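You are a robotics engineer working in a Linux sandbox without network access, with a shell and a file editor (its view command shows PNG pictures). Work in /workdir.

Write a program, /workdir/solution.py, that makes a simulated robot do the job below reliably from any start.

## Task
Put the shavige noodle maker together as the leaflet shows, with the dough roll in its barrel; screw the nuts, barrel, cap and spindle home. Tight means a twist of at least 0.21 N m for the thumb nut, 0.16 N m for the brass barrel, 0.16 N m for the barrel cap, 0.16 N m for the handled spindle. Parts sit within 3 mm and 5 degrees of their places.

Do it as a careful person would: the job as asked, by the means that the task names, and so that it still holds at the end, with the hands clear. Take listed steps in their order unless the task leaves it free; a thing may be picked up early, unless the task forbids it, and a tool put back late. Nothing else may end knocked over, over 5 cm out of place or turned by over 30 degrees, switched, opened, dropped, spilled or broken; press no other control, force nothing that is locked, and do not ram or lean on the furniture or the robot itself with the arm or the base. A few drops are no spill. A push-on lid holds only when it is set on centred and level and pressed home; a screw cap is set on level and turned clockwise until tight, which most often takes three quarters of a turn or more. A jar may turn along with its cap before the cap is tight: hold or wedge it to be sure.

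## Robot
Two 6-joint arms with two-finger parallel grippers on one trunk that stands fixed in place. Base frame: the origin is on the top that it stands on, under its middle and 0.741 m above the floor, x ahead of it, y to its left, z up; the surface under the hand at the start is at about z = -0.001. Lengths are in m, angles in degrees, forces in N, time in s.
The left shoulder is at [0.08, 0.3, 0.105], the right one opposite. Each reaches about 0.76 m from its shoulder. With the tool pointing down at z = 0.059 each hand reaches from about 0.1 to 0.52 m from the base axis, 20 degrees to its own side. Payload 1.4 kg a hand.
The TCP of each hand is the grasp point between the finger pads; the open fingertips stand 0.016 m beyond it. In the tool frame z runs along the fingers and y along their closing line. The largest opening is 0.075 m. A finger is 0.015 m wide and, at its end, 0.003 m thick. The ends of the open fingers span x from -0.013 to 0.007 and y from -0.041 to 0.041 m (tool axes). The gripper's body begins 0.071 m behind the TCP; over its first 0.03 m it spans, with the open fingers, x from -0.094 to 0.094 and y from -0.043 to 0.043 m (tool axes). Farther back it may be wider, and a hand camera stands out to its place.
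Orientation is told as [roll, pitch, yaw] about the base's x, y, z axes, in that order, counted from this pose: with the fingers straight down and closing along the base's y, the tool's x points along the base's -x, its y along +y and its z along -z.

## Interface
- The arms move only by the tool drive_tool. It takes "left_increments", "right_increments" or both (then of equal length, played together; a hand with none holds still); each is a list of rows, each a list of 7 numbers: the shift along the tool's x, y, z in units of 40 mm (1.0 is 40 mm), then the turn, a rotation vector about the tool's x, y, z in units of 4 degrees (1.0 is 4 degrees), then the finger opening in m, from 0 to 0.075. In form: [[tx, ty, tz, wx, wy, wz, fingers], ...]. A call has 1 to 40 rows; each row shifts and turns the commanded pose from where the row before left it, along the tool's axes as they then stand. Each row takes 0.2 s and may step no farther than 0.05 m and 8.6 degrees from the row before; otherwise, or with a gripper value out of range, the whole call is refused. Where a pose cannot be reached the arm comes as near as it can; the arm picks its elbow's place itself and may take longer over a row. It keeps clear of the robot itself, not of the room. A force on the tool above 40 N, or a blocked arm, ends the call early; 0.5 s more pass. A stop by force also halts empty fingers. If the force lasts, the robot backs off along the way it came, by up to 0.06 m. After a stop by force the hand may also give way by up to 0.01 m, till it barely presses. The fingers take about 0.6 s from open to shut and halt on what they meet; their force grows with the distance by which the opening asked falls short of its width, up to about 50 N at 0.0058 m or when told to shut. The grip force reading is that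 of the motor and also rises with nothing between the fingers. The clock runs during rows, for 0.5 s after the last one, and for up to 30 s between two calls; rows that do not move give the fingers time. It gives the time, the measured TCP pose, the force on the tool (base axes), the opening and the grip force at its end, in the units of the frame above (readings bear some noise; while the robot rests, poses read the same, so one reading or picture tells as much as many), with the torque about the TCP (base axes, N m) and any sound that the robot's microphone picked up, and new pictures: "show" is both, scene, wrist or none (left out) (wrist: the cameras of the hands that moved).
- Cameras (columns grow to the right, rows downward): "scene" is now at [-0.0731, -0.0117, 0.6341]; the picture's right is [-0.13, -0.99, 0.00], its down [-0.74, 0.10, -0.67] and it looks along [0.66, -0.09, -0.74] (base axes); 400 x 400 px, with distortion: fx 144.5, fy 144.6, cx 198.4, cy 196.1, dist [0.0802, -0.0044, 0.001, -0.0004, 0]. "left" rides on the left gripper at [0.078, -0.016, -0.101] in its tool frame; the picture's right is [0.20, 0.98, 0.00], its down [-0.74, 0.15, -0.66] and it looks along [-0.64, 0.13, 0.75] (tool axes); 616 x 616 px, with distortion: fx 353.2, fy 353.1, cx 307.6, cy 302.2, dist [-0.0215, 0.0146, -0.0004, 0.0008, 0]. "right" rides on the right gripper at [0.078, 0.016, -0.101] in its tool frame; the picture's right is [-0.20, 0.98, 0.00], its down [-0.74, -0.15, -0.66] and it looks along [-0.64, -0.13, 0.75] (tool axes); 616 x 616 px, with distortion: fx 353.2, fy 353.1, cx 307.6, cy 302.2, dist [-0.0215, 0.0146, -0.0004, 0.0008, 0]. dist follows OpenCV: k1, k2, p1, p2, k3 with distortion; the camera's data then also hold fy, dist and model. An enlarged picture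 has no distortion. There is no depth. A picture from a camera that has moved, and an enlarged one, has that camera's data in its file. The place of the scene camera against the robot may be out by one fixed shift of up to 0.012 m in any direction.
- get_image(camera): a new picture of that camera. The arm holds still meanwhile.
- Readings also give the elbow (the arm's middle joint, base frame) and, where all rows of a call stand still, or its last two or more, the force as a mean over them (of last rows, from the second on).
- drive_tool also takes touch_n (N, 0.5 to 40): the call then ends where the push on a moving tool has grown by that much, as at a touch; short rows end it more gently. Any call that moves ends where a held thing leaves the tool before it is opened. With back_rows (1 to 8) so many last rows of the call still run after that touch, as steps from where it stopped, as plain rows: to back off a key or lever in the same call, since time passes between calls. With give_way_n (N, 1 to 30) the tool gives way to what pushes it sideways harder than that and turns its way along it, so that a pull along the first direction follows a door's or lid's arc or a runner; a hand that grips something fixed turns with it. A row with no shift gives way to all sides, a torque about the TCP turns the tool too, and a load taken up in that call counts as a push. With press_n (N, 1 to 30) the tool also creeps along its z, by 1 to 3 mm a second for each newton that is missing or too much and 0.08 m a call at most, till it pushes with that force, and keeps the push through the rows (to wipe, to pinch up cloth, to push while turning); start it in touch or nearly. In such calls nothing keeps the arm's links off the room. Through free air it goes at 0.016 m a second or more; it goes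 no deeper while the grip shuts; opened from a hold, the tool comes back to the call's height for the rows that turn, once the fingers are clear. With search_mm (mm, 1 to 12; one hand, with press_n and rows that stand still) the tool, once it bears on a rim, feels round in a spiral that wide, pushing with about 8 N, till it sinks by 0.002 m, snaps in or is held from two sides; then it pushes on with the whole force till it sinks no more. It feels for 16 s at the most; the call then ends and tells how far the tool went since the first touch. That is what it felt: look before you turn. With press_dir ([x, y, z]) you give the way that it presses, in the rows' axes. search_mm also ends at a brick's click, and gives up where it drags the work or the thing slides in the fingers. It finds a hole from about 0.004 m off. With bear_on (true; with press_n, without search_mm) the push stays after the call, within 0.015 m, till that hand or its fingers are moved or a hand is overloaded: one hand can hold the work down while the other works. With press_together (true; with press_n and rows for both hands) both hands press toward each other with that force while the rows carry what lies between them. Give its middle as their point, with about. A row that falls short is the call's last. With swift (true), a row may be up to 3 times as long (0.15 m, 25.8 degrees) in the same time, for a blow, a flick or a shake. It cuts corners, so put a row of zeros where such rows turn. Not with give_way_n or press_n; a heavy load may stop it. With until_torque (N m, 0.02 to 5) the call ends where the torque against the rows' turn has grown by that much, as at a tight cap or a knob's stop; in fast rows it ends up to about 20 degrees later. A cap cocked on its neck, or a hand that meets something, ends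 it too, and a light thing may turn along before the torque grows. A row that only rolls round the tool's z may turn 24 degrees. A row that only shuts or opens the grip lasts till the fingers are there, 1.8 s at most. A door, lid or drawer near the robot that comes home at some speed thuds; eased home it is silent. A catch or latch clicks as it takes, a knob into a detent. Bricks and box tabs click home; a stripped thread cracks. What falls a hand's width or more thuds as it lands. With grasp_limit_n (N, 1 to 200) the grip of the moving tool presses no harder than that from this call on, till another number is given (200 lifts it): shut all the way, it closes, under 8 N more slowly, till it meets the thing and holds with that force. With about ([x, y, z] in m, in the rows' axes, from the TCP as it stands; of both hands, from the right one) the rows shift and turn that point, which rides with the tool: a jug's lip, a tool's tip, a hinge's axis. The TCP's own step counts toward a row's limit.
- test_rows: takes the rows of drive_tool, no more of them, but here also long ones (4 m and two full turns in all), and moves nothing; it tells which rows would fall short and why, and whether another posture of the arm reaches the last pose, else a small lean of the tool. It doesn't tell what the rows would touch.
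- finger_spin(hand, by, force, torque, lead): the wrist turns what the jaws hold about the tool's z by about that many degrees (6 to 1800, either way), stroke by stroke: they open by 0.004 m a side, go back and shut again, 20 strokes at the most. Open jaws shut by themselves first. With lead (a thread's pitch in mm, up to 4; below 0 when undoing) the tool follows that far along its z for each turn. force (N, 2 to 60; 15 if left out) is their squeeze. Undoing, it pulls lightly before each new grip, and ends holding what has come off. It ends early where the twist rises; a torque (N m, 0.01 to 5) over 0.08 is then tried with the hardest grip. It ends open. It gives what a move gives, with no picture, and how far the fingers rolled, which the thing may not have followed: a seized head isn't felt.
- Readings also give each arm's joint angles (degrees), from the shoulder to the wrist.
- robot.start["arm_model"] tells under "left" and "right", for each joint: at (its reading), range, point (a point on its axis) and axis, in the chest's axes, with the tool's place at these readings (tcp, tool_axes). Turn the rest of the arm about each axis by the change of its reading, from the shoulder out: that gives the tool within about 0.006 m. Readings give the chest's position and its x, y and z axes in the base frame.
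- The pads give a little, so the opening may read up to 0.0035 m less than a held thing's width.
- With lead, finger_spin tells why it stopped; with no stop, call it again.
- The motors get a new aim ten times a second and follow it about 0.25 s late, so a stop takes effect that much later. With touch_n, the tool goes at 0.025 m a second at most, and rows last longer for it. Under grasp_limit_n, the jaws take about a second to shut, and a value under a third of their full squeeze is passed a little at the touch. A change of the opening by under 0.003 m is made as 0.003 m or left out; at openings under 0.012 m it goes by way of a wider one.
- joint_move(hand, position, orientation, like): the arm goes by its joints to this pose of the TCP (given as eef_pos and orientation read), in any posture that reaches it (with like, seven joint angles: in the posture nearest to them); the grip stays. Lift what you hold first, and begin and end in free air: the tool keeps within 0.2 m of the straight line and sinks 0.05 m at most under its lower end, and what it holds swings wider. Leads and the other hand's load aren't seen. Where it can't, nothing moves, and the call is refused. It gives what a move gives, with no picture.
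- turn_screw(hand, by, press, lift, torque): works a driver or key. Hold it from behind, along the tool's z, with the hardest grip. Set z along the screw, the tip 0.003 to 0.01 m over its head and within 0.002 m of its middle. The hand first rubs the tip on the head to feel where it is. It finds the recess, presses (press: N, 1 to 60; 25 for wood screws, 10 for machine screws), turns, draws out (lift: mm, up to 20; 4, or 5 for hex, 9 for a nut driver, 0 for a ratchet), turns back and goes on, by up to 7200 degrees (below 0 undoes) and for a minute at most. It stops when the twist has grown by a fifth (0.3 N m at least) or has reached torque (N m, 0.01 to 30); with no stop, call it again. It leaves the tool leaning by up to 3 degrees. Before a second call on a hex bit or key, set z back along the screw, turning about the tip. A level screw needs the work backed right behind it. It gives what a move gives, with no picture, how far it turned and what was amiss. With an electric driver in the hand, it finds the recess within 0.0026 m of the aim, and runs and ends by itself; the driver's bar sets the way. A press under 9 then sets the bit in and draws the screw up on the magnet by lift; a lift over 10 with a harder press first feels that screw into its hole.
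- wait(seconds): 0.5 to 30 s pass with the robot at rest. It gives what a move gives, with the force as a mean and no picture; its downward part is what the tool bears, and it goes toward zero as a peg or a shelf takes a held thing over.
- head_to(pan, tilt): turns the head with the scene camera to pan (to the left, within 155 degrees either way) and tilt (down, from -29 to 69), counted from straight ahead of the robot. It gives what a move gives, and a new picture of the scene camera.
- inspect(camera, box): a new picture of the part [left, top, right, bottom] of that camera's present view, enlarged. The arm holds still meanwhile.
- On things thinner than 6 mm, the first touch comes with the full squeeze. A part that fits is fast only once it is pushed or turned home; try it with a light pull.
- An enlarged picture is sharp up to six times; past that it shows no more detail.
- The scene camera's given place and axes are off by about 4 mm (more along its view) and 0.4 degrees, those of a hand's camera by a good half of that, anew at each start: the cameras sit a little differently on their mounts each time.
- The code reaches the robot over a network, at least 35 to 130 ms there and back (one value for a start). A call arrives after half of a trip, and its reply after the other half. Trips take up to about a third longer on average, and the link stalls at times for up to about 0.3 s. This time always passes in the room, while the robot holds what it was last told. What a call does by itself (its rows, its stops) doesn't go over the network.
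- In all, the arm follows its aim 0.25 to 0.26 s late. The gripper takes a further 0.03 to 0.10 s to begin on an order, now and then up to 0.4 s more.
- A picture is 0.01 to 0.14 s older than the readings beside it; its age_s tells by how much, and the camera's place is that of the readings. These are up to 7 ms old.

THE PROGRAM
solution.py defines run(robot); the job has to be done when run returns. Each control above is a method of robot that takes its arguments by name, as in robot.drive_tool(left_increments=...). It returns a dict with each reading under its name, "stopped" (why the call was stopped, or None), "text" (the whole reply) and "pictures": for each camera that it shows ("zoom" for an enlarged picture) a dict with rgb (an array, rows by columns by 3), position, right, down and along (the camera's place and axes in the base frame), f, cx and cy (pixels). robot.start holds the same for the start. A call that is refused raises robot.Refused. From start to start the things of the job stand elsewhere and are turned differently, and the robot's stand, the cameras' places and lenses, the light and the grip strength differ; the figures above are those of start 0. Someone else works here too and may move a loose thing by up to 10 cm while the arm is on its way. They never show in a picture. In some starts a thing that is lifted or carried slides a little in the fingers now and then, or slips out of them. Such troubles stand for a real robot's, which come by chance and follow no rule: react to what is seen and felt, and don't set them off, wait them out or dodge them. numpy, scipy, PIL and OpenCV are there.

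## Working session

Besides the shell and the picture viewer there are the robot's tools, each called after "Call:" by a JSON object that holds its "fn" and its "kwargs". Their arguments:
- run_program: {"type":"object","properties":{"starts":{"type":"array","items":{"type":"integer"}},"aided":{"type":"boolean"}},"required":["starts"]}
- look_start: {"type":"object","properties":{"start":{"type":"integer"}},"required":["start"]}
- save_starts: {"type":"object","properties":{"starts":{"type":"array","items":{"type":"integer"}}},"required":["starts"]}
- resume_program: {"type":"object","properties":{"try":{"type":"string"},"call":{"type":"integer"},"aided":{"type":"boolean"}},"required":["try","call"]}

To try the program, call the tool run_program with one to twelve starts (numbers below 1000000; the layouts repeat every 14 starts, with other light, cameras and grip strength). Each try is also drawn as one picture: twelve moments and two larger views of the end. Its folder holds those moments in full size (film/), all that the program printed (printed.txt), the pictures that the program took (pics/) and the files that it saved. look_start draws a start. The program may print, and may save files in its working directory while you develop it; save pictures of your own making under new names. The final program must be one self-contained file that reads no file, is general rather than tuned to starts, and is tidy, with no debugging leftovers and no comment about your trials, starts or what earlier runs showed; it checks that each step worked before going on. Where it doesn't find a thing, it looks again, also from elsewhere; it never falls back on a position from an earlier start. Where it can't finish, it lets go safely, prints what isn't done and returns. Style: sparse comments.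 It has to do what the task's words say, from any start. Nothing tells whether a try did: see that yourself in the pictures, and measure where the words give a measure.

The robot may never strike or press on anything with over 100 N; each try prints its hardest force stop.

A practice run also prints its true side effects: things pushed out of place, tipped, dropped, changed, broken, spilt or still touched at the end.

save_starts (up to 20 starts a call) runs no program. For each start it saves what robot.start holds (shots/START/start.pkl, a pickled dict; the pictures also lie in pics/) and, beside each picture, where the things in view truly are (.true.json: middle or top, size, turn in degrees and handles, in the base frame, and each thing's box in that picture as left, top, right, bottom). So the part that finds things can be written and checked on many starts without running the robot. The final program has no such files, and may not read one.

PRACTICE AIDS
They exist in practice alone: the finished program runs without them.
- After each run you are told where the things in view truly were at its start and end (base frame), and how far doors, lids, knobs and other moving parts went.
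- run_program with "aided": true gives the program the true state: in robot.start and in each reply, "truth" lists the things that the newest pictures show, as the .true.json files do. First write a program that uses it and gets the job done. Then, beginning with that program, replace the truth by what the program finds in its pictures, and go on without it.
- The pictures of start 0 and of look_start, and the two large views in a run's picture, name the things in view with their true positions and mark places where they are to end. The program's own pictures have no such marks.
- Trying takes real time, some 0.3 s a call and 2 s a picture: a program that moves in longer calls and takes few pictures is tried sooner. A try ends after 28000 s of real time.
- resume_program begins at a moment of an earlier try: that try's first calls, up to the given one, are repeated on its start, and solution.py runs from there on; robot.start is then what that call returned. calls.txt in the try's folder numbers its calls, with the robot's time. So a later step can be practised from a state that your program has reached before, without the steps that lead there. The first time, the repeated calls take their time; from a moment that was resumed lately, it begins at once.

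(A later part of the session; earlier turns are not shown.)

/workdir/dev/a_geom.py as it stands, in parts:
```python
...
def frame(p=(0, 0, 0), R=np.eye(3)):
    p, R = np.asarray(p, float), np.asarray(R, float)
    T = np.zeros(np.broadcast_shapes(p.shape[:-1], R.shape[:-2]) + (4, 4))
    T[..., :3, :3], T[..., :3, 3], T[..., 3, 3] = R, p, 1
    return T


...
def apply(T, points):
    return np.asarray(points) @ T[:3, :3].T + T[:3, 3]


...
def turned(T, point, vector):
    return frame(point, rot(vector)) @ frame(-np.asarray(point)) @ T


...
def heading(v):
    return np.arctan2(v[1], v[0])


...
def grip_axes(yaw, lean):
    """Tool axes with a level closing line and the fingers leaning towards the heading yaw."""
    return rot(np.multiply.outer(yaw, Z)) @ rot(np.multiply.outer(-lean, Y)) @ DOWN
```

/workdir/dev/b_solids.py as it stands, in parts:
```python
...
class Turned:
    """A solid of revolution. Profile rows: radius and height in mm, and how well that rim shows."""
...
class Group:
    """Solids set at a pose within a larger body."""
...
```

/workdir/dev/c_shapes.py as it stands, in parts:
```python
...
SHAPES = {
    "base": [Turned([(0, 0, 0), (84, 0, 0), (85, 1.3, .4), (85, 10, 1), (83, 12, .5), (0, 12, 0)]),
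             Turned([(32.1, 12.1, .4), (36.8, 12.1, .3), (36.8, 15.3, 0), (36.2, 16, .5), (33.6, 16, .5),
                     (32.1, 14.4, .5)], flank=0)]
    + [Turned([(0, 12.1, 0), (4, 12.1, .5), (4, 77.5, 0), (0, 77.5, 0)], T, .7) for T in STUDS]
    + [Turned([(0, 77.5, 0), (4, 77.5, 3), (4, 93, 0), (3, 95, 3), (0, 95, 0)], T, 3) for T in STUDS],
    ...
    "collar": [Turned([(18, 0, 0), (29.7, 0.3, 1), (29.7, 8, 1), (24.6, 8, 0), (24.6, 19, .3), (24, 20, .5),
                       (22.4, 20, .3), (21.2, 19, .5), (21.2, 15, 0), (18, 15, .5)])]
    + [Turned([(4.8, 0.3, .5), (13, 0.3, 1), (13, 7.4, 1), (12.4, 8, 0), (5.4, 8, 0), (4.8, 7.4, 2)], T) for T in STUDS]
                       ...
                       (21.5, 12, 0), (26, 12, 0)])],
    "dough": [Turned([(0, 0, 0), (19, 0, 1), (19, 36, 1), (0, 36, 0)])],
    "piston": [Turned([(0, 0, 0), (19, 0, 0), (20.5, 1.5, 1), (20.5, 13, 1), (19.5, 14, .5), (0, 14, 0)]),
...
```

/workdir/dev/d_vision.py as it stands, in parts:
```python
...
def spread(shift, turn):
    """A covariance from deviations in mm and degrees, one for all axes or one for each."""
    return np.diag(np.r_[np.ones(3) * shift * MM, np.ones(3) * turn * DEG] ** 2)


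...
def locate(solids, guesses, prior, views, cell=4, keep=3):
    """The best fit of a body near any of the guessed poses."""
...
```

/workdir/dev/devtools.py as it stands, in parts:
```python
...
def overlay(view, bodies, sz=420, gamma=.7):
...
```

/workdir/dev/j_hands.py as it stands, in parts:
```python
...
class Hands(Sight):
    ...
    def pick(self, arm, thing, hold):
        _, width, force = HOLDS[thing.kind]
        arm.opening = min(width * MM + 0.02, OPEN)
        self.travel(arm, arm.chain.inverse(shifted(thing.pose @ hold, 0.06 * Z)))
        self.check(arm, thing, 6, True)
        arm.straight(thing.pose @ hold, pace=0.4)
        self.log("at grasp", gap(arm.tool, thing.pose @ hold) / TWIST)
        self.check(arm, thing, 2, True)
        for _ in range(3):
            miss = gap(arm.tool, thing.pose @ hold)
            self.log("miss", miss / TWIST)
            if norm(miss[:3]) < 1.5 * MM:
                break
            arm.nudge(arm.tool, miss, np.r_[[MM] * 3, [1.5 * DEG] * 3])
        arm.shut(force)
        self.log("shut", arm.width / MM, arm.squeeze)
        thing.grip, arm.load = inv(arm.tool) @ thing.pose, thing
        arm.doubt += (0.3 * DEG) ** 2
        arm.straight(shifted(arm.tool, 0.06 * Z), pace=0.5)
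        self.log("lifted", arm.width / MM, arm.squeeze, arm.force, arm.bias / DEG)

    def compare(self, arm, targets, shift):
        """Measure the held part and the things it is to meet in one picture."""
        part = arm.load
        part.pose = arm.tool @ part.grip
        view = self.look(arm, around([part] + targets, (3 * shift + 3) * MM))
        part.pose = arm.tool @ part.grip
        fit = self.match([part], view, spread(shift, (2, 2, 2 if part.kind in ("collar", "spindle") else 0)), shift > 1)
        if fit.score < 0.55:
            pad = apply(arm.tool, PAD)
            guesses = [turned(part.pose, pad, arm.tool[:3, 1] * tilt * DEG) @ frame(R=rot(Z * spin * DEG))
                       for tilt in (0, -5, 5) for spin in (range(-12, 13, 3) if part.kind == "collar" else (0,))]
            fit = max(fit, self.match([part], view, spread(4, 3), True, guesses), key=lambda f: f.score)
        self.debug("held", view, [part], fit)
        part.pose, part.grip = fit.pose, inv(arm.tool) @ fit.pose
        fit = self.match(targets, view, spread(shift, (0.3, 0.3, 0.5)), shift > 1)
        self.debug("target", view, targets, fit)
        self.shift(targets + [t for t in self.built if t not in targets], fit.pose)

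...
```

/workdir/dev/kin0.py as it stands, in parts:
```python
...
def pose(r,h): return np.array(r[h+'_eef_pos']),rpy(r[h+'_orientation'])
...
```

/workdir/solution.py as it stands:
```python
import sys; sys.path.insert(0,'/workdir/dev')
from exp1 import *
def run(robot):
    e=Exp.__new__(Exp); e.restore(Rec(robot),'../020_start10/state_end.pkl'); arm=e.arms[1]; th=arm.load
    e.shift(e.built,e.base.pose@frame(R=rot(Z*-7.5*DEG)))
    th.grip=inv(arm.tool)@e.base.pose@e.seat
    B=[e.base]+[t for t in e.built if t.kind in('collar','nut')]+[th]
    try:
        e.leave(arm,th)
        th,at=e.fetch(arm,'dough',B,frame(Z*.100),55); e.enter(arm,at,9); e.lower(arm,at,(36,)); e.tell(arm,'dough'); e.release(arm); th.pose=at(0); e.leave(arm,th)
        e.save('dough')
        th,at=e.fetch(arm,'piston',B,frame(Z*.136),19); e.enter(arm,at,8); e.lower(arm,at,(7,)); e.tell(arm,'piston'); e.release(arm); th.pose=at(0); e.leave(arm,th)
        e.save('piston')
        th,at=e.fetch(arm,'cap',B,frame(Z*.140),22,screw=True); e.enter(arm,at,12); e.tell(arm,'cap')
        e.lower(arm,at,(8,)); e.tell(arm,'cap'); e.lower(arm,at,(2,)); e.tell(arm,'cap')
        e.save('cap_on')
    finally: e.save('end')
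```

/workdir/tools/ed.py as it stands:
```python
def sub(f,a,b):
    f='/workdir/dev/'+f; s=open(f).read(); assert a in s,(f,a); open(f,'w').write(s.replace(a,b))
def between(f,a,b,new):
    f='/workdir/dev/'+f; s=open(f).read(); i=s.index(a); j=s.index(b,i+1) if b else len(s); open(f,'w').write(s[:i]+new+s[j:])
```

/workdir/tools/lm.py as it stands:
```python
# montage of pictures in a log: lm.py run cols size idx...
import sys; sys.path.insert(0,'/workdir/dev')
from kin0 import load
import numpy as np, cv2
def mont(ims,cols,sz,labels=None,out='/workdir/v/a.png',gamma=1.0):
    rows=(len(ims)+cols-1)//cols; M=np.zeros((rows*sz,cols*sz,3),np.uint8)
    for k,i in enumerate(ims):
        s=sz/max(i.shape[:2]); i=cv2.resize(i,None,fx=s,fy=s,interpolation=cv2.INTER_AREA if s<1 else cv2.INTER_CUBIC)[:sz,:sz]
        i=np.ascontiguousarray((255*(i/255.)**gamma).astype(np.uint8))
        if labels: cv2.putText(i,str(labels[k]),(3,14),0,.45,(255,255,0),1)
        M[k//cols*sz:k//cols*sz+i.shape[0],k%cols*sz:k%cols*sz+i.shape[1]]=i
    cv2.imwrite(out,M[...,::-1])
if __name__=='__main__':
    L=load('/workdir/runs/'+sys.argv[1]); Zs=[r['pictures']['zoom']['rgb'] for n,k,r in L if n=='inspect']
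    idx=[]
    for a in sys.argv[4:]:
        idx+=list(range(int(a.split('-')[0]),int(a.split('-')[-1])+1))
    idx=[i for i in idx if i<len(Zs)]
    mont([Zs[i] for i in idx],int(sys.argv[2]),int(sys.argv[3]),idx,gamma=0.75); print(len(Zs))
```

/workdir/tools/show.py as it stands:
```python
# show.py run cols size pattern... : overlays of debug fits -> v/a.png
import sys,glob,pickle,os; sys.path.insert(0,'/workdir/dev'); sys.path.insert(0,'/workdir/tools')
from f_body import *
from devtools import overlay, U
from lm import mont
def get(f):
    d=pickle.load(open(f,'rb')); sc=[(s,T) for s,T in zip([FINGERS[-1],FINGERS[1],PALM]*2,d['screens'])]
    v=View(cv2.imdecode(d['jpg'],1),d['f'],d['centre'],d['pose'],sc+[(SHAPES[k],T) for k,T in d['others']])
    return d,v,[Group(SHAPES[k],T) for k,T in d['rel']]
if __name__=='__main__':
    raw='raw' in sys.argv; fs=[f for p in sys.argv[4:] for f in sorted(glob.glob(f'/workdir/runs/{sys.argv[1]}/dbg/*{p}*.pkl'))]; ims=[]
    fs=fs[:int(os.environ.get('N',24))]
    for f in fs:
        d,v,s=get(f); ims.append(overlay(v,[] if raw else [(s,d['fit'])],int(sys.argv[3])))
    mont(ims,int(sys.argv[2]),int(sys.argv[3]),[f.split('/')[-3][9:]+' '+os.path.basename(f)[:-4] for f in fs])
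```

```bash
cd /workdir && grep -v "miss\|at grasp" runs/021_start10/log.txt | cut -c1-200; grep -i "sound\|crack" runs/021_start10/calls.log
```

```text
328 498s    placed barrel score 0.73 seen 1.00 [ 1.23 -0.74 -0.05 -0.07 -0.09  0.  ]
329 498s placed barrel [   1.33   -0.53   79.95    0.1    -0.12 -138.19] [([0.322, -0.337, 0.116], [0.078, 0.153], 0), ([0.322, -0.337, 0.046], [-0.002, 0.093], 0)]
330 500s choose dough 20.0 (13, 34, np.float64(11.132790448591274)) [-2 -2 -2 -2 -3 -3 -9 -9 -9 -9 -9 -9 -9 -9 -9 -9 -9 -9 -9 -9 -9 -9 -9 -9 -9 -9 -9 -9 -9 -2 -2 -2 -2 -1 -2 -2]
332 504s    check dough score 0.52 seen 0.84 [ 2.36  0.82 -3.75 -0.52  1.86 -0.01]
334 506s    check dough score 0.35 seen 0.53 [ 0.85 -0.44  0.53 -0.23 -0.52 -0.  ]
336 510s shut 33.9 7.4
337 511s lifted 33.3 3.8 [-1.5 -0.4 -3.5] [-0.19 -0.42 -0.49 -0.16 -0.04  0.88]
339 515s    held dough score 0.49 seen 0.74 [ 5.88 -2.64 -3.31 -1.45 -1.37 -0.01]
339 515s    target base score 0.69 seen 0.59 [ 1.8  -0.59 -0.91 -0.08 -0.35  0.05]
341 516s    held dough score 0.49 seen 0.74 [-0.02 -0.    0.05 -0.18 -0.06 -0.01]
341 516s    target base score 0.67 seen 0.73 [ 0.36  0.79  0.59  0.11 -0.04 -0.41]
341 516s align [ 0.83  0.54 -0.93  0.3  -0.11  0.  ]
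343 518s    held dough score 0.50 seen 0.76 [ 3.07 -2.41 -1.   -5.6  -9.11 -0.18]
343 518s    target base score 0.67 seen 0.74 [ 0.13 -0.39 -0.24 -0.09  0.05 -0.05]
343 518s align [-2.71  2.54  1.45  5.61  8.72  0.01]
345 519s    held dough score 0.51 seen 0.79 [ 0.02 -0.33  0.72 -3.27 -2.73 -0.23]
345 519s    target base score 0.65 seen 0.78 [-0.34 -0.27 -0.26 -0.1  -0.06  0.08]
345 519s align [-2.24 -0.13 -1.29  5.92  2.44  0.02]
347 520s    held dough score 0.53 seen 0.77 [ 0.01  0.03 -0.9   2.9   1.58  0.36]
347 520s    target base score 0.66 seen 0.83 [ 0.24  0.75  0.21  0.15 -0.01  0.  ]
347 520s align [-0.97  1.34  1.19 -2.11 -1.56 -0.01]
349 522s    held dough score 0.52 seen 0.78 [ 0.15  0.02  0.19 -0.39 -0.97  0.  ]
349 522s    target base score 0.65 seen 0.82 [-0.32 -0.73  0.09 -0.2  -0.01  0.03]
349 522s align [-0.88 -0.09  0.96  0.21 -0.79  0.  ]
351 523s    held dough score 0.53 seen 0.77 [-0.08 -0.08  0.04 -0.17 -0.13 -0.  ]
351 523s    target base score 0.65 seen 0.81 [ 0.45  0.71  0.28  0.14 -0.08 -0.  ]
351 523s align [ 0.55  0.93 -1.79  0.73 -0.01  0.01]
353 524s    held dough score 0.52 seen 0.77 [ 0.17  0.02 -0.33  0.61  0.53 -0.  ]
353 524s    target base score 0.66 seen 0.82 [-0.2  -0.17 -0.61 -0.01  0.06 -0.05]
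353 524s align [-0.17 -0.09 -1.49  0.   -0.56  0.  ]
354 525s enter [ 0.1  -0.08 50.69  0.35  2.56 -0.  ] [ 0.7 -1.   2. ] [0.02 0.   0.  ]
355 526s lower 36 [ 4.14 -1.35 40.65 -0.62 -1.39 -0.  ] [ 4.1 -0.8  3.3] [ 0.06  0.03 -0.03]
356 526s   TRUTH [('dough', [0.319, -0.333, 0.168], [0.142, 0.194], 111.0, 21)]
358 528s    placed dough score 0.13 seen 0.38 [-0.04 -0.37 10.16  1.2  -0.48  0.01]
359 528s placed dough [   0.09   -0.38  110.16    0.89    1.43 -140.89] [([0.325, -0.338, 0.158], [0.129, 0.188], 33), ([0.322, -0.337, 0.046], [-0.002, 0.093], 0)]
360 530s SAVE dough
360 530s choose piston 20.0 (0, 35, np.float64(11.944450465177086)) [ 3  3  3  3  3  3  3 -9 -9 -9 -9 -9 -9 -9 -9 -9 -9 -9 -9 -9 -9 -9 -9 -9 -9 -9 -9 -9 -9  3  3  3  3  3  3  3]
362 534s    check piston score 0.84 seen 1.00 [ 0.99 -1.28  1.94 -0.2  -0.05 -0.  ]
364 536s    check piston score 0.79 seen 1.00 [-0.03  0.12 -0.39  0.11 -0.06 -0.  ]
366 539s shut 13.1 16.0
367 541s lifted 13.1 16.5 [-1.   3.8 -3. ] [-0.7  -1.3   1.48 -0.46  0.01  0.65]
369 544s    held piston score 0.75 seen 0.91 [ 0.42 -1.31  0.45 -0.04 -1.45  0.  ]
369 544s    target base score 0.66 seen 0.71 [-0.58  0.12  0.08 -0.04  0.16 -0.01]
371 546s    held piston score 0.73 seen 0.90 [-0.36  0.12  0.17  0.06  0.33 -0.  ]
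371 546s    target base score 0.66 seen 0.74 [-0.01 -0.42  0.1  -0.04 -0.02  0.05]
371 546s align [ 4.67 -0.62  1.72 -0.22 -0.81  0.  ]
373 547s    held piston score 0.73 seen 0.91 [ 0.03 -0.06 -0.02 -0.1   0.1  -0.  ]
373 547s    target base score 0.65 seen 0.74 [ 0.44  0.65  0.08  0.13 -0.02 -0.02]
373 547s align [ 4.08 -0.69  2.6  -0.19 -1.37  0.  ]
375 548s    held piston score 0.73 seen 0.91 [-0.03 -0.   -0.02 -0.04  0.09  0.  ]
375 548s    target base score 0.66 seen 0.74 [ 0.21 -0.43  0.79 -0.07 -0.12  0.05]
375 548s align [ 0.08 -0.16  1.31  0.01 -0.47  0.  ]
376 549s enter [-0.16  0.02 12.95  0.13  2.1  -0.  ] [ 1.6 -0.9  3.9] [ 0.04  0.02 -0.03]
377 550s lower 7 [-1.51  0.51  6.11  0.06  0.37 -0.  ] [ 3.2 -0.3  2. ] [-0.04  0.12 -0.05]
378 550s   TRUTH [('piston', [0.321, -0.336, 0.153], [0.14, 0.166], -99.0, 0)]
380 552s    placed piston score 0.40 seen 0.50 [-2.68 -0.62  4.59  0.84  0.57  0.  ]
381 552s placed piston [ -2.51  -1.05 140.61   0.73   0.7   -0.55] [([0.323, -0.338, 0.147], [0.13, 0.164], 9), ([0.322, -0.337, 0.046], [-0.002, 0.093], 0)]
382 554s SAVE piston
382 554s choose cap 20.0 (14, 35, np.float64(11.921467022364327)) [ 9  9  9  9  9  9  9 -9 -9 -9 -9 -9 -9 -9 -9 -9 -9 -9 -9 -9 -9 -9 -9 -9 -9 -9 -9 -9  9  9  9  9 10 10 10  9]
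384 557s    check cap score 0.74 seen 1.00 [ 1.77 -2.05  0.72 -0.07 -0.12 -0.  ]
386 559s    check cap score 0.77 seen 1.00 [-0.23  0.56  0.14  0.25  0.1  -0.  ]
388 562s shut 58.2 37.5
389 563s lifted 58.2 37.2 [-3.   2.8 -6.3] [-0.51 -1.55  0.34 -0.41 -0.13  0.97]
391 566s    held cap score 0.16 seen 0.68 [6.51 4.09 9.86 1.29 3.29 0.  ]
391 566s    target base score 0.90 seen 0.15 [-0.48  0.4  -0.7   0.02  0.11  0.  ]
393 569s    held cap score 0.25 seen 0.69 [-9.85 -4.75 -7.61  2.49  5.05  0.02]
393 569s    target base score 0.67 seen 0.58 [-0.06 -0.46  0.4   0.02  0.07  0.02]
393 569s align [ 9.15  3.84  6.92 -2.54 -4.64 -0.  ]
395 570s    held cap score 0.24 seen 0.74 [ 0.9   4.63 -3.29 -4.92 -3.05 -0.1 ]
395 570s    target base score 0.64 seen 0.49 [-0.17  0.51 -0.05  0.1   0.09  0.02]
395 570s align [ 2.83 -6.57  2.56  4.97  2.42  0.01]
397 572s    held cap score 0.23 seen 0.73 [-0.87 -0.89 -0.89  0.78  0.97  0.  ]
397 572s    target base score 0.64 seen 0.50 [ 0.21 -0.51 -0.34 -0.04 -0.12  0.32]
397 572s align [ 1.29 -0.45  2.16  0.11 -1.68  0.  ]
399 573s    held cap score 0.21 seen 0.80 [0.38 6.62 0.31 1.09 2.43 0.33]
399 573s    target base score 0.66 seen 0.50 [ 0.01  0.03  0.55 -0.01 -0.07  0.1 ]
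399 573s align [-1.05 -6.76  1.6  -1.83 -3.46 -0.01]
401 575s    held cap score 0.21 seen 0.86 [-2.62  8.   -5.27  2.68  4.    0.35]
401 575s    target base score 0.67 seen 0.43 [ 0.2  -0.14 -0.34 -0.06 -0.05  0.09]
401 575s align [ 4.69 -8.45  1.38 -2.74 -4.28 -0.01]
403 576s    held cap score 0.17 seen 0.90 [-2.82 -2.2  -4.67  1.93 -1.59  0.01]
403 576s    target base score 0.70 seen 0.32 [ 0.1   0.54  0.33  0.11 -0.02  0.15]
403 576s align [ 4.61  1.8   2.84 -2.07  1.41 -0.01]
405 577s    held cap score 0.21 seen 0.96 [-5.88  2.93 -3.96  1.54  4.55  0.2 ]
405 577s    target base score 0.73 seen 0.28 [-0.21  0.2  -0.63 -0.07  0.05 -0.01]
405 577s align [ 4.73 -3.51  2.98 -1.71 -4.52 -0.01]
407 579s    held cap score 0.19 seen 1.00 [-0.14  8.58 -4.19  2.29  3.01  0.19]
407 579s    target base score 0.82 seen 0.20 [ 0.36 -1.    0.14 -0.01  0.1  -0.41]
407 579s align [  2.38 -11.05   2.16  -2.29  -3.47  -0.  ]
409 580s    held cap score 0.21 seen 1.00 [-0.78  9.01 -5.97  0.18  2.93  0.26]
409 580s    target base score 0.91 seen 0.10 [-0.56  0.22 -0.38  0.    0.18  0.  ]
409 580s align [  2.95 -10.03   3.94  -0.47  -3.18   0.  ]
411 581s    held cap score 0.21 seen 1.00 [-10.11  -3.31  -5.98   4.92   2.98   0.15]
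411 581s    target base score 0.90 seen 0.04 [ 0.45 -0.16  0.24 -0.09  0.09 -0.11]
411 581s align [11.61  2.82  4.12 -4.91 -3.62  0.02]
413 583s enter [ 0.9   0.23 14.64  0.58  1.72 -0.  ] [-1.9 -2.4 -2.1] [ 0.07 -0.09  0.08]
414 583s   TRUTH []
415 585s lower 8 [-2.64  0.37  8.08  0.12  0.43 -0.  ] [2.4 0.3 3.8] [0.02 0.13 0.05]
416 585s   TRUTH []
417 586s lower 2 [-1.4  -0.1   3.16 -0.02  0.46 -0.  ] [2.2 0.8 2.1] [ 0.01  0.09 -0.02]
418 586s   TRUTH []
418 586s SAVE cap_on
418 586s SAVE end
```

```bash
cd /workdir && python3 tools/show.py 021_start10 4 340 0332 0334 0339_held 0353_held 0358 0380 0386 0391_held; sed -n '/^38[7-9]/p;/^39[0-2]/p' runs/021_start10/calls.log | cut -c1-250
```

```text
387 560.1 drive_tool {'right_increments': 1} None 
388 561.6 drive_tool {'right_increments': 1, 'grasp_limit_n': 40} None 
389 563.3 drive_tool {'right_increments': 5} None 
390 566.5 drive_tool {'right_increments': 11} stopped in row 7 (right hand): the held thing left the tool; the commanded pose is now the measured one heard: thud | stopped in row 7 (right hand): the held thing left the tool; the commanded pose is now
391 566.5 inspect {'camera': 'right', 'box': [142, 0, 616, 474]} None 1.29 times; it has an f, cx and cy of its own
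392 569.0 drive_tool {'right_increments': 7} None 
```

View /workdir/v/a.png

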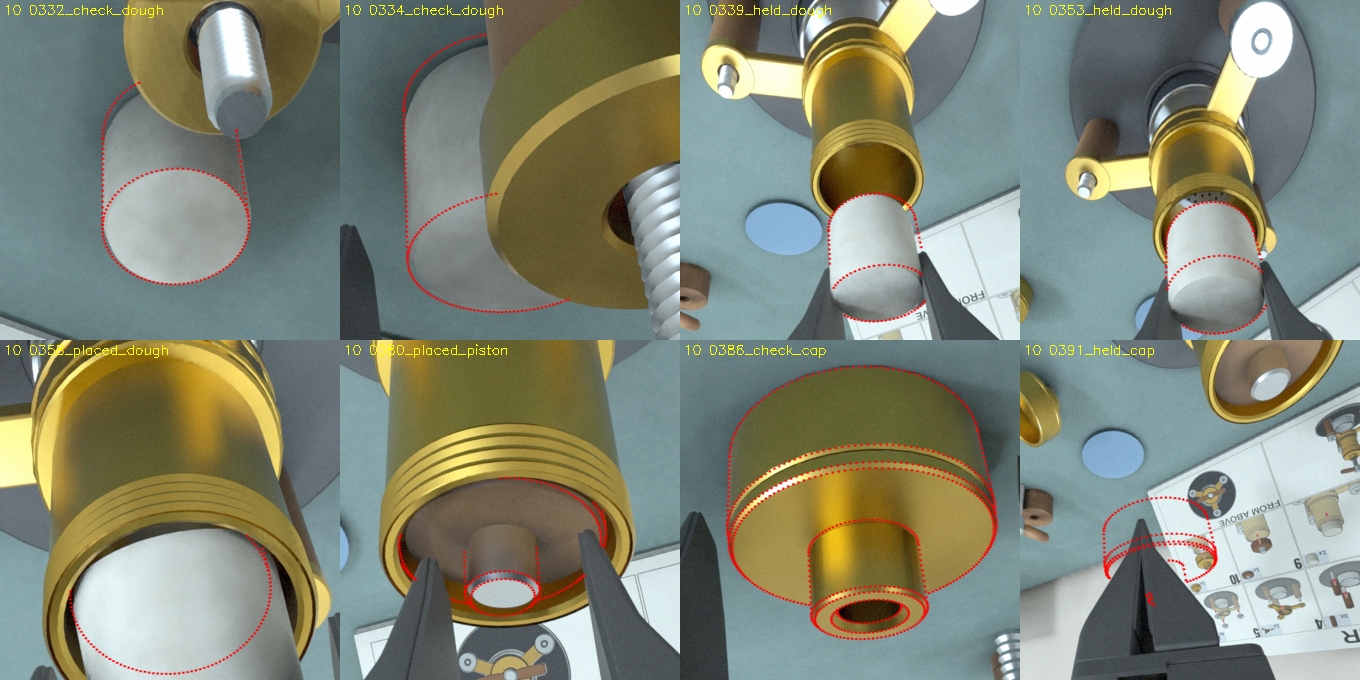

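```bash
cd /workdir && cat > /tmp/t.py <<'EOF'
import sys,glob; sys.path.insert(0,'/workdir/tools')
from show import *
ims=[]
for n in ('0339','0353'):
    d,v,s=get(glob.glob(f'/workdir/runs/021_start10/dbg/{n}_held*')[0])
    tool=d['screens'][2]; pad=apply(tool,[-.001,0,.008])
    for tilt in range(-30,31,10):
        g=turned(d['guess'],pad,tool[:3,1]*tilt*DEG)
        f=locate(s,[g],spread(4,3),[v]); G=inv(tool)@f.pose
        print(n,tilt,round(f.score,2),apply(G,[0,0,.03])/MM,np.degrees(np.arctan2(G[0,2],-G[2,2])).round(1),np.degrees(np.arcsin(G[1,2])).round(1))
    ims.append(overlay(v,[],600,1.))
mont(ims,2,600,['',''])
EOF
python3 /tmp/t.py; sed -n '4,10p' runs/021_start10/log.txt
```

```text
0339 -30 0.38 [ 4.33 -2.51 18.98] 10.7 0.5
0339 -20 0.43 [ 1.   -1.56 13.49] -1.5 0.7
0339 -10 0.48 [-1.23 -0.46 14.6 ] -6.7 2.5
0339 0 0.49 [-4.36 -0.4  14.71] -18.2 1.3
0339 10 0.37 [-4.52 -2.58 11.18] -28.1 -0.2
0339 20 0.33 [12.7   3.52 11.45] -34.4 1.2
0339 30 0.26 [10.61  2.11 17.07] -46.7 1.0
0353 -30 0.3 [ 9.95  0.05 17.53] 28.1 3.8
0353 -20 0.37 [11.77 -0.19 14.73] 22.3 3.9
0353 -10 0.4 [ 2.03  0.61 18.58] 5.5 7.1
0353 0 0.52 [-0.74 -0.62 14.95] -4.1 3.7
0353 10 0.5 [-7.48 -1.31 18.99] -16.8 2.7
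0353 20 0.42 [-0.69  1.21 13.06] -23.7 2.7
0353 30 0.39 [ 1.72  1.31 17.45] -36.0 5.8
332 504s    check dough score 0.52 seen 0.84 [ 2.36  0.82 -3.75 -0.52  1.86 -0.01]
333 506s at grasp [ 0.19  0.21 -2.8   0.   -0.04 -0.08]
334 506s    check dough score 0.35 seen 0.53 [ 0.85 -0.44  0.53 -0.23 -0.52 -0.  ]
334 506s miss [ 0.72 -0.09 -2.3  -0.24 -0.57 -0.09]
335 507s miss [ 0.17 -0.23  0.45 -0.27 -0.24 -0.16]
336 510s shut 33.9 7.4
337 511s lifted 33.3 3.8 [-1.5 -0.4 -3.5] [-0.19 -0.42 -0.49 -0.16 -0.04  0.88]
```

View /workdir/v/a.png

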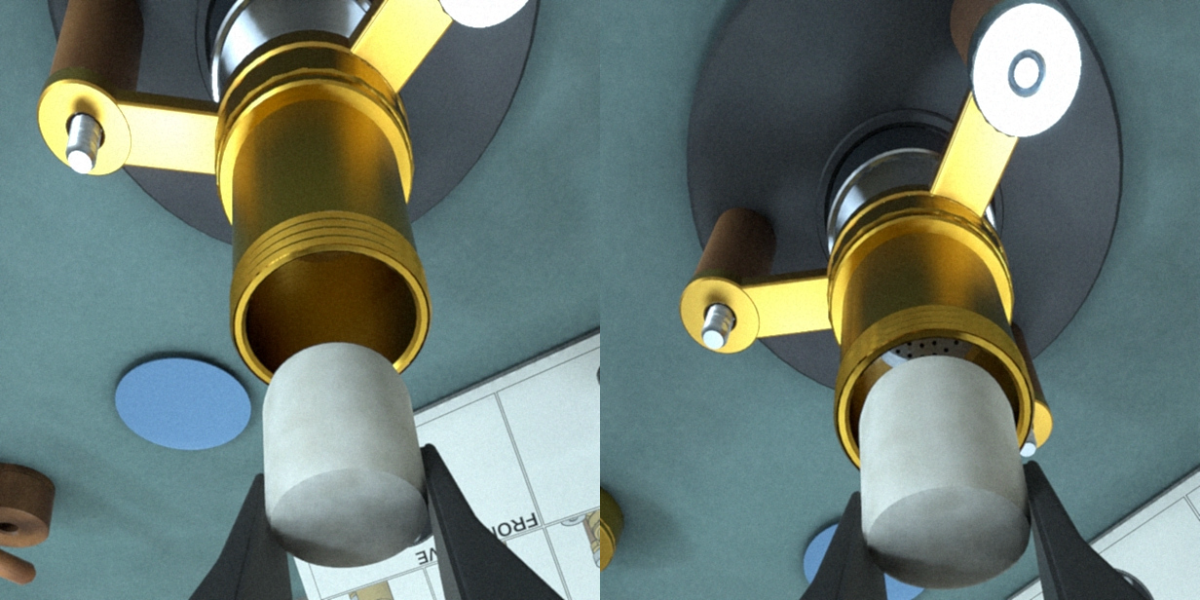

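```bash
cd /workdir && cat > /tmp/t.py <<'EOF'
import sys,glob,itertools; sys.path.insert(0,'/workdir/tools')
from show import *
ims=[]
for n in ('0339_held','0353_held','0332'):
    d,v,s=get(glob.glob(f'/workdir/runs/021_start10/dbg/{n}*')[0]); res=[]
    if 'held' in n: v.screens=v.screens[:3]
    tool=d['screens'][2]; pad=apply(tool,[-.001,0,.008])
    a=heading(d['fit'][:3,:3].T@tool[:3,1])-np.pi/2; P=d['fit']@frame(R=rot(Z*a))
    for sx,sy,sz in itertools.product((1,1.04,1.08),(.88,.92,.96,1),(1,1.04,1.08)):
        g=[Group(SHAPES['dough'],np.diag([sx,sy,sz,1]))]
        f=max((Fit(g,turned(P,apply(P,[0,0,.01]),tool[:3,1]*t*DEG),spread(4,5),[v],(8,4,1.6,.8)) for t in (-8,0,8)),key=lambda f:f.score); G=inv(tool)@f.pose
        res.append((round(f.score,2),sx,sy,sz,apply(G,[0,0,.03])/MM,np.degrees(np.arctan2(G[0,2],-G[2,2])).round(1),np.degrees(np.arcsin(G[1,2])).round(1),g,f.pose))
    res.sort(key=lambda r:-r[0])
    for r in res[:5]: print(n,*r[:7])
    ims.append(overlay(v,[res[0][7:]],400,1.))
mont(ims,3,400,['','',''])
EOF
python3 /tmp/t.py
```

```text
0339_held 0.67 1 0.92 1.04 [-5.53 -1.67 18.09] -17.5 1.0
0339_held 0.67 1 0.92 1.08 [-6.4  -1.82 21.03] -16.6 1.3
0339_held 0.67 1.08 0.92 1 [-7.1  -1.71 18.17] -19.6 0.8
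0339_held 0.67 1.08 0.96 1.08 [-9.89 -2.43 25.66] -18.1 1.0
0339_held 0.66 1.04 0.92 1 [-5.85 -1.63 16.61] -19.0 0.8
0353_held 0.68 1.04 0.92 1 [-6.09 -1.67 17.  ] -19.1 0.7
0353_held 0.67 1 0.92 1.04 [-5.74 -1.71 18.44] -17.6 0.9
0353_held 0.67 1.04 0.96 1.08 [-8.83 -2.38 24.38] -17.6 0.8
0353_held 0.64 1 0.92 1 [-4.75 -1.63 15.29] -18.4 0.7
0353_held 0.64 1 0.96 1.08 [-7.38 -2.33 22.5 ] -16.8 0.7
0332 0.68 1 0.88 1.08 [25.8  -2.98 59.45] -26.7 -2.1
0332 0.68 1.04 0.88 1.08 [25.97 -2.95 59.35] -28.7 -2.3
0332 0.68 1.08 0.88 1.04 [25.31 -3.01 58.18] -30.3 -2.7
0332 0.68 1.08 0.92 1.04 [22.53 -3.8  65.27] -28.2 -2.5
0332 0.67 1 0.88 1 [24.5  -3.09 56.87] -26.8 -2.0
```

View /workdir/v/a.png

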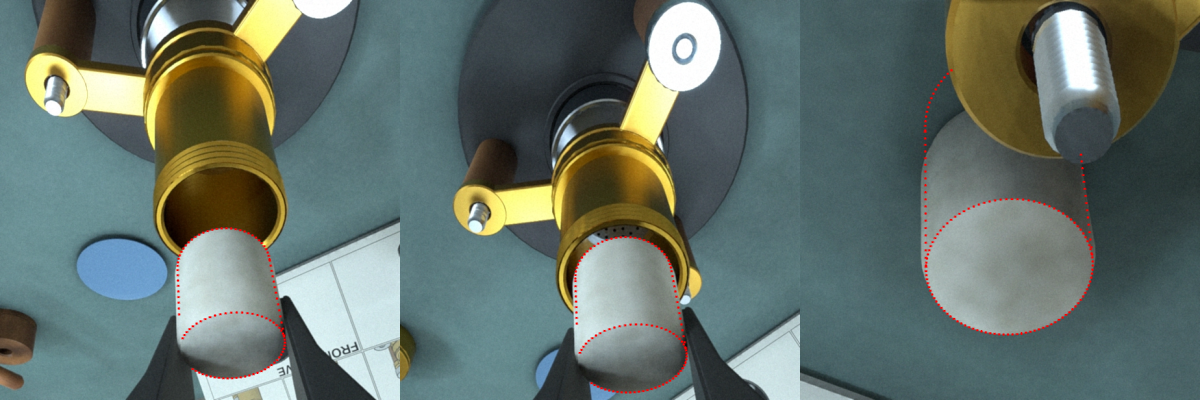

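```bash
cd /workdir && cat > /tmp/t.py <<'EOF'
import sys,glob,itertools; sys.path.insert(0,'/workdir/tools')
from show import *
ims=[]
def shape(r0,r1,h,h1): return [Turned([(0,0,0),(r0,0,1),(r1,h1,0),(r1,h-h1,0),(r0,h,1),(0,h,0)])]
V=[get(glob.glob(f'/workdir/runs/021_start10/dbg/{n}*')[0]) for n in ('0332','0334')]
res=[]
for k in itertools.product((17,17.5,18,18.5),(18.5,19,19.5),(35,36,37),(5,10,15)):
    fs=[Fit(shape(*k),frame([*d['fit'][:2,3],-.002]),spread((4,4,1),.5),[v],(12,8,4,1.6,.8)) for d,v,s in V]
    res.append((np.round([f.score for f in fs],2),k,fs))
res.sort(key=lambda r:-r[0].sum())
for r in res[:6]: print(*r[:2],[f.pose[:3,3]/MM for f in r[2]])
g=shape(*res[0][1])
for (d,v,s),f in zip(V,res[0][2]): ims.append(overlay(v,[(g,f.pose)],400,1.))
for n in ('0339_held','0353_held'):
    d,v,s=get(glob.glob(f'/workdir/runs/021_start10/dbg/{n}*')[0]); res=[]
    v.screens=v.screens[:3]
    tool=d['screens'][2]; P=tool@frame([-.001,0,.008],rot(Y*-20*DEG)@np.diag([-1,1,-1]))@frame([0,0,-.031])
    P=tool@frame([-.001,0,.008],grip_axes(0.,20*DEG).T)@frame([0,0,-.031])
    for sx,sy,sz in itertools.product((.96,1,1.04,1.08),(.84,.88,.92,.96,1),(.96,1,1.04,1.08)):
        gg=[Group(g,np.diag([sx,sy,sz,1]))]
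        f=max((Fit(gg,turned(P,apply(P,[0,0,.01]),tool[:3,1]*t*DEG),spread(4,5),[v],(12,8,4,1.6,.8)) for t in (0,)),key=lambda f:f.score); G=inv(tool)@f.pose
        res.append((round(f.score,2),sx,sy,sz,apply(G,[0,0,.03])/MM,np.degrees(np.arctan2(G[0,2],-G[2,2])).round(1),np.degrees(np.arcsin(G[1,2])).round(1),gg,f.pose))
    res.sort(key=lambda r:-r[0])
    for r in res[:5]: print(n,*r[:7])
ims.append(overlay(v,[res[0][7:]],400,1.))
mont(ims,3,400,['','',''])
EOF
python3 /tmp/t.py
```

```text
[0.84 0.59] (18.5, 19.5, 35, 5) [array([ 449.45, -310.16,   -5.18]), array([ 451.31, -309.78,   -5.53])]
[0.83 0.57] (18, 19, 35, 5) [array([ 447.13, -311.97,   -1.66]), array([ 450.82, -310.66,   -4.73])]
[0.82 0.56] (18.5, 19.5, 36, 5) [array([ 449.32, -310.27,   -6.06]), array([ 453.29, -308.6 ,   -7.96])]
[0.82 0.54] (17.5, 18.5, 35, 5) [array([ 444.75, -313.87,    1.93]), array([ 450.27, -311.56,   -3.86])]
[0.82 0.53] (18, 19, 36, 5) [array([ 447.04, -312.07,   -2.56]), array([ 452.76, -309.5 ,   -7.1 ])]
[0.81 0.49] (17.5, 18.5, 36, 5) [array([ 444.74, -313.88,    0.95]), array([ 452.13, -310.44,   -6.27])]
0339_held 0.82 1 0.92 1.04 [-3.41 -1.21 13.94] -17.5 1.1
0339_held 0.81 0.96 0.92 1.08 [-2.87 -1.25 15.01] -16.0 1.2
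0339_held 0.81 1.04 0.92 1 [-3.83 -1.2  12.64] -19.0 0.9
0339_held 0.81 1.04 0.96 1.08 [-6.44 -1.88 19.75] -17.5 1.0
0339_held 0.81 1.08 0.96 1.04 [-6.83 -1.84 18.44] -19.0 0.8
0353_held 0.68 1 0.84 1.08 [4.5  0.05 5.9 ] -21.0 0.5
0353_held 0.68 1.08 0.84 1.04 [ 3.27 -0.04  5.49] -23.0 0.3
0353_held 0.67 1.04 0.84 1.04 [4.16 0.09 4.43] -22.4 0.3
0353_held 0.66 1.04 0.84 1.08 [ 3.57 -0.08  7.04] -21.6 0.5
0353_held 0.63 1.08 0.84 1.08 [ 3.68 -0.07  6.94] -22.9 0.3
```

View /workdir/v/a.png

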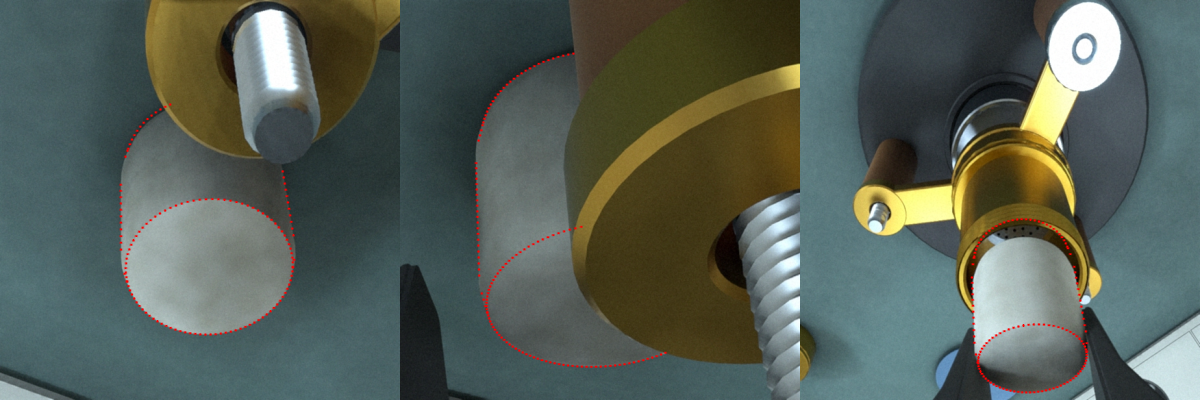

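```bash
cd /workdir
cat > /tmp/e.py <<'EOF'
import sys; sys.path.insert(0,'/workdir/tools')
from ed import *
sub('c_shapes.py','(0, 0, 0), (19, 0, 1), (19, 36, 1), (0, 36, 0)','(0, 0, 0), (18, 0, 1), (19, 5, 0), (19, 31, 0), (18, 36, 1), (0, 36, 0)')
sub('c_shapes.py','(21.2, 15, 0), (18, 15, .5)','(21.2, 16, 0), (18, 16, .5)')
sub('j_hands.py','''        thing.grip, arm.load = inv(arm.tool) @ thing.pose, thing
''','''        thing.grip, arm.load = inv(arm.tool) @ thing.pose, thing
        if thing.kind == "dough":
            line = thing.grip[1, :3]
            thing.solids = [Group(SHAPES["dough"], frame(R=np.eye(3) - np.outer(line, line) * (1 - arm.width / 0.038)))]
''')
sub('j_hands.py','''        part.pose = arm.tool @ part.grip
        arm.open''','''        part.pose, part.solids = arm.tool @ part.grip, SHAPES[part.kind]
        arm.open''')
EOF
python3 /tmp/e.py; sed -i 's/frame(Z\*.140),22/frame(Z*.143),19/; s/e.enter(arm,at,12)/e.enter(arm,at,13)/; s/e.lower(arm,at,(2,))/e.lower(arm,at,(3,))/' solution.py
```

```text
(no output)
```

Call:
{"fn": "resume_program", "kwargs": {"try": "020_start10", "call": 326, "aided": true}}

```text
start 10: the program ran to its end; ended at 574 s after 77 calls; force stops 0; side effects: sp head is still touched; picture: runs/022_start10/film.png
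truly, at the start (base frame, m): steel catch cup middle [0.058, -0.578, 0.013], turned -86.0 degrees; teak leg middle [0.243, -0.066, 0.028], turned 138.0 degrees; teak leg middle [0.42, -0.02, 0.028], turned -164.0 degrees; teak leg middle [0.222, -0.191, 0.028], turned 34.0 degrees; three-armed collar middle [0.424, -0.134, 0.008], turned -13.0 degrees; noodle sieve middle [0.211, -0.526, 0.004], turned 36.0 degrees; steamed dough roll middle [0.446, -0.312, 0.016], turned -173.0 degrees; teak piston middle [0.16, -0.649, 0.011], turned -163.0 degrees; thumb nut middle [0.251, -0.015, 0.006], turned 111.0 degrees; thumb nut middle [0.168, -0.1, 0.006], turned -85.0 degrees; thumb nut middle [0.155, -0.446, 0.006], turned -122.0 degrees; brass barrel middle [0.321, -0.475, 0.036], turned 100.0 degrees; barrel cap middle [0.291, -0.581, 0.019], turned 82.0 degrees; handled spindle middle [0.405, -0.646, 0.037], turned -2.0 degrees; chilli powder cup middle [0.411, 0.215, 0.018], turned 88.0 degrees; round spice tin middle [0.341, 0.372, 0.031], turned -92.0 degrees
truly, at the end (base frame, m): steel catch cup middle [0.321, -0.337, 0.025], turned 4.0 degrees; teak leg middle [0.298, -0.275, 0.04], turned 146.0 degrees; teak leg middle [0.28, -0.387, 0.04], turned -29.0 degrees; three-armed collar middle [0.339, -0.34, 0.08], turned -100.0 degrees; teak piston middle [0.323, -0.338, 0.147], turned -103.0 degrees; thumb nut middle [0.299, -0.275, 0.086], turned -29.0 degrees; thumb nut middle [0.168, -0.1, 0.006], turned -85.0 degrees; brass barrel middle [0.322, -0.337, 0.116], turned 124.0 degrees; barrel cap middle [0.322, -0.337, 0.171], turned 118.0 degrees; handled spindle middle [0.405, -0.646, 0.037], turned -2.0 degrees; press base middle [0.322, -0.337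, 0.046], turned -99.0 degrees; blue saucer middle [0.443, -0.501, 0.0], turned 88.0 degrees; leaflet middle [0.629, -0.294, 0.131], turned -89.0 degrees; spindle holder middle [0.439, -0.654, 0.016], turned 80.0 degrees; masoor dal cup middle [0.327, 0.058, 0.018], turned 88.0 degrees; urad dal cup middle [0.247, 0.06, 0.018], turned 88.0 degrees
```

```bash
cd /workdir && grep -v "miss\|at grasp\|target\|check" runs/022_start10/log.txt | cut -c1-200; grep -i "heard\|crack" runs/022_start10/calls.log | cut -c1-200
```

```text
328 498s    placed barrel score 0.74 seen 1.00 [ 1.1  -0.73 -0.05 -0.09 -0.06  0.  ]
329 498s placed barrel [   1.2    -0.55   79.96    0.06   -0.13 -138.19] [([0.322, -0.337, 0.116], [0.078, 0.153], 0), ([0.322, -0.337, 0.046], [-0.002, 0.093], 0)]
330 500s choose dough 20.0 (13, 33, np.float64(11.132790448591274)) [-2 -2 -2 -2 -2 -3 -9 -9 -9 -9 -9 -9 -9 -9 -9 -9 -9 -9 -9 -9 -9 -9 -9 -9 -9 -9 -9 -9 -9 -2 -2 -2 -2 -1 -2 -2]
336 509s shut 33.6 5.2
337 511s lifted 33.0 3.5 [-0.4  0.  -3.1] [-0.27 -0.58 -0.3  -0.48 -0.24  1.02]
339 515s    held dough score 0.52 seen 0.96 [ 0.17 -0.81 -2.29  1.85  5.81  0.4 ]
341 517s    held dough score 0.51 seen 0.97 [ 3.11 -0.78 -1.15 -1.89 -5.46  5.18]
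341 517s align [-2.04  0.77 -0.55  1.13  5.27 -0.  ]
343 518s    held dough score 0.52 seen 0.89 [-2.92  1.72  1.73  4.9   4.07 -1.73]
343 518s align [ 1.95 -1.54 -1.86 -4.48 -3.57 -0.01]
345 520s    held dough score 0.54 seen 0.88 [-2.28  0.87  1.35  2.25  2.31 -6.71]
345 520s align [ 2.73  0.51 -2.18 -2.35 -2.49 -0.01]
347 521s    held dough score 0.52 seen 0.88 [-0.7   0.15  0.28 -0.05  1.28 -3.56]
347 521s align [ 2.62  0.13 -0.67 -0.09 -1.26  0.  ]
349 522s    held dough score 0.52 seen 0.87 [ 0.13 -0.19 -0.08 -0.76 -0.08 -0.96]
349 522s align [ 0.83 -0.1  -0.96  0.49 -0.83  0.  ]
351 523s    held dough score 0.52 seen 0.87 [-0.17 -0.12  0.02 -0.5   0.63 -1.3 ]
351 523s align [-0.81 -1.06 -0.05 -0.11 -0.78  0.  ]
353 525s    held dough score 0.54 seen 0.87 [ 0.1   0.38  0.07  1.59 -0.72  0.72]
353 525s align [ 0.2  -0.43 -2.69 -1.12  0.31 -0.  ]
355 526s    held dough score 0.53 seen 0.86 [-0.04 -0.15  0.01 -0.44 -0.   -0.93]
355 526s align [ 0.38  0.23 -2.73 -0.44  0.19 -0.  ]
356 527s enter [-0.83  0.02 51.44  0.62  1.76  0.  ] [0.1 0.  1.8] [-0.03  0.04  0.03]
357 528s lower 36 [ 0.59 -0.39 37.6   0.38 -0.48  0.  ] [ 3.1 -0.6  2. ] [ 0.01  0.13 -0.01]
358 528s   TRUTH [('dough', [0.32, -0.335, 0.155], [0.133, 0.176], 128.0, 9)]
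360 530s    placed dough score 0.77 seen 0.11 [-0.72 -0.07 -1.89  0.76  1.79  0.  ]
361 530s placed dough [  -0.71   -0.18   98.11   -2.32    1.26 -150.88] [([0.322, -0.337, 0.116], [0.093, 0.138], 11), ([0.322, -0.337, 0.046], [-0.002, 0.093], 0)]
362 531s SAVE dough
362 531s choose piston 20.0 (0, 35, np.float64(11.944450465177086)) [ 3  3  3  3  3  3  3 -9 -9 -9 -9 -9 -9 -9 -9 -9 -9 -9 -9 -9 -9 -9 -9 -9 -9 -9 -9 -9 -9  3  3  3  3  3  3  3]
368 541s shut 12.8 16.4
369 542s lifted 12.8 16.4 [-1.   0.1 -2.5] [-0.66 -1.27  1.21 -0.14 -0.13  0.85]
371 546s    held piston score 0.75 seen 0.91 [ 0.15 -0.45 -0.1  -0.19 -0.13 -0.  ]
373 548s    held piston score 0.73 seen 0.90 [-0.31  0.12  0.14  0.11  0.26  0.  ]
373 548s align [ 5.28 -0.01  0.43 -0.25 -0.99  0.  ]
375 549s    held piston score 0.77 seen 0.90 [ 0.11 -0.1  -0.07 -0.13 -0.08 -0.  ]
375 549s align [-0.31  0.01 -0.42 -0.25  0.26 -0.  ]
376 550s enter [-1.55 -0.3  14.82  0.3   1.34 -0.  ] [ 0.1 -1.2  2.1] [0.05 0.09 0.01]
377 551s lower 7 [-1.56  0.22  6.13  0.06  0.35 -0.  ] [ 3.  -2.3  2.7] [0.07 0.11 0.05]
378 551s   TRUTH [('piston', [0.321, -0.336, 0.153], [0.14, 0.165], -100.0, 0)]
380 552s    placed piston score 0.38 seen 0.47 [-2.   -0.28  2.72  2.67  0.78  0.01]
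381 552s placed piston [ -1.91  -0.61 138.73   2.5    1.22  -1.  ] [([0.323, -0.338, 0.147], [0.129, 0.164], 10), ([0.322, -0.337, 0.046], [-0.002, 0.093], 0)]
382 554s SAVE piston
382 554s choose cap 20.0 (14, 35, np.float64(11.921467022364327)) [ 9  9  9  9  9  9  9 -9 -9 -9 -9 -9 -9 -9 -9 -9 -9 -9 -9 -9 -9 -9 -9 -9 -9 -9 -9 -9  9  9 10 10 10 10 10 10]
388 562s shut 58.2 37.7
389 564s lifted 58.2 37.6 [-1.4 -0.3 -4.7] [-0.57 -1.56  0.35 -0.35 -0.2   0.96]
391 567s    held cap score 0.74 seen 0.99 [-0.13 -0.3  -0.04 -0.22 -0.06  0.  ]
393 568s    held cap score 0.76 seen 0.99 [-0.02  0.01 -0.    0.02  0.02  0.  ]
393 568s align [ 3.7   0.49 -1.65 -0.06 -0.35  0.  ]
395 569s    held cap score 0.75 seen 1.00 [-0.01  0.02  0.01 -0.    0.01 -0.  ]
395 569s align [ 0.79 -0.29 -0.31 -0.49 -0.12 -0.  ]
397 570s    held cap score 0.76 seen 0.99 [-0.01 -0.02  0.   -0.    0.    0.  ]
397 570s align [ 0.45 -0.18  1.37 -0.5  -0.52 -0.  ]
398 572s enter [-0.52 -0.52  9.03  0.41  0.95  0.  ] [ 0.2  0.5 -0.3] [-0.09  0.24 -0.13]
399 572s   TRUTH [('cap', [0.322, -0.337, 0.171], [0.15, 0.191], 118.0, 0)]
400 573s lower 8 [-0.44 -0.68  9.26 -0.03 -0.17  0.  ] [ 2.9 -1.2  1.6] [-0.01  0.26  0.02]
401 573s   TRUTH [('cap', [0.322, -0.337, 0.171], [0.15, 0.191], 118.0, 0)]
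402 574s lower 3 [-0.19 -0.65  8.65 -0.1  -0.77  0.  ] [ 2.3 -0.8  7.1] [-0.25  0.24 -0.01]
403 574s   TRUTH [('cap', [0.322, -0.337, 0.171], [0.15, 0.191], 118.0, 0)]
403 574s SAVE cap_on
403 574s SAVE end
```

```bash
cd /workdir && python3 tools/show.py 022_start10 4 340 0339_held 0355_held 0360 0380
```

```text
(no output)
```

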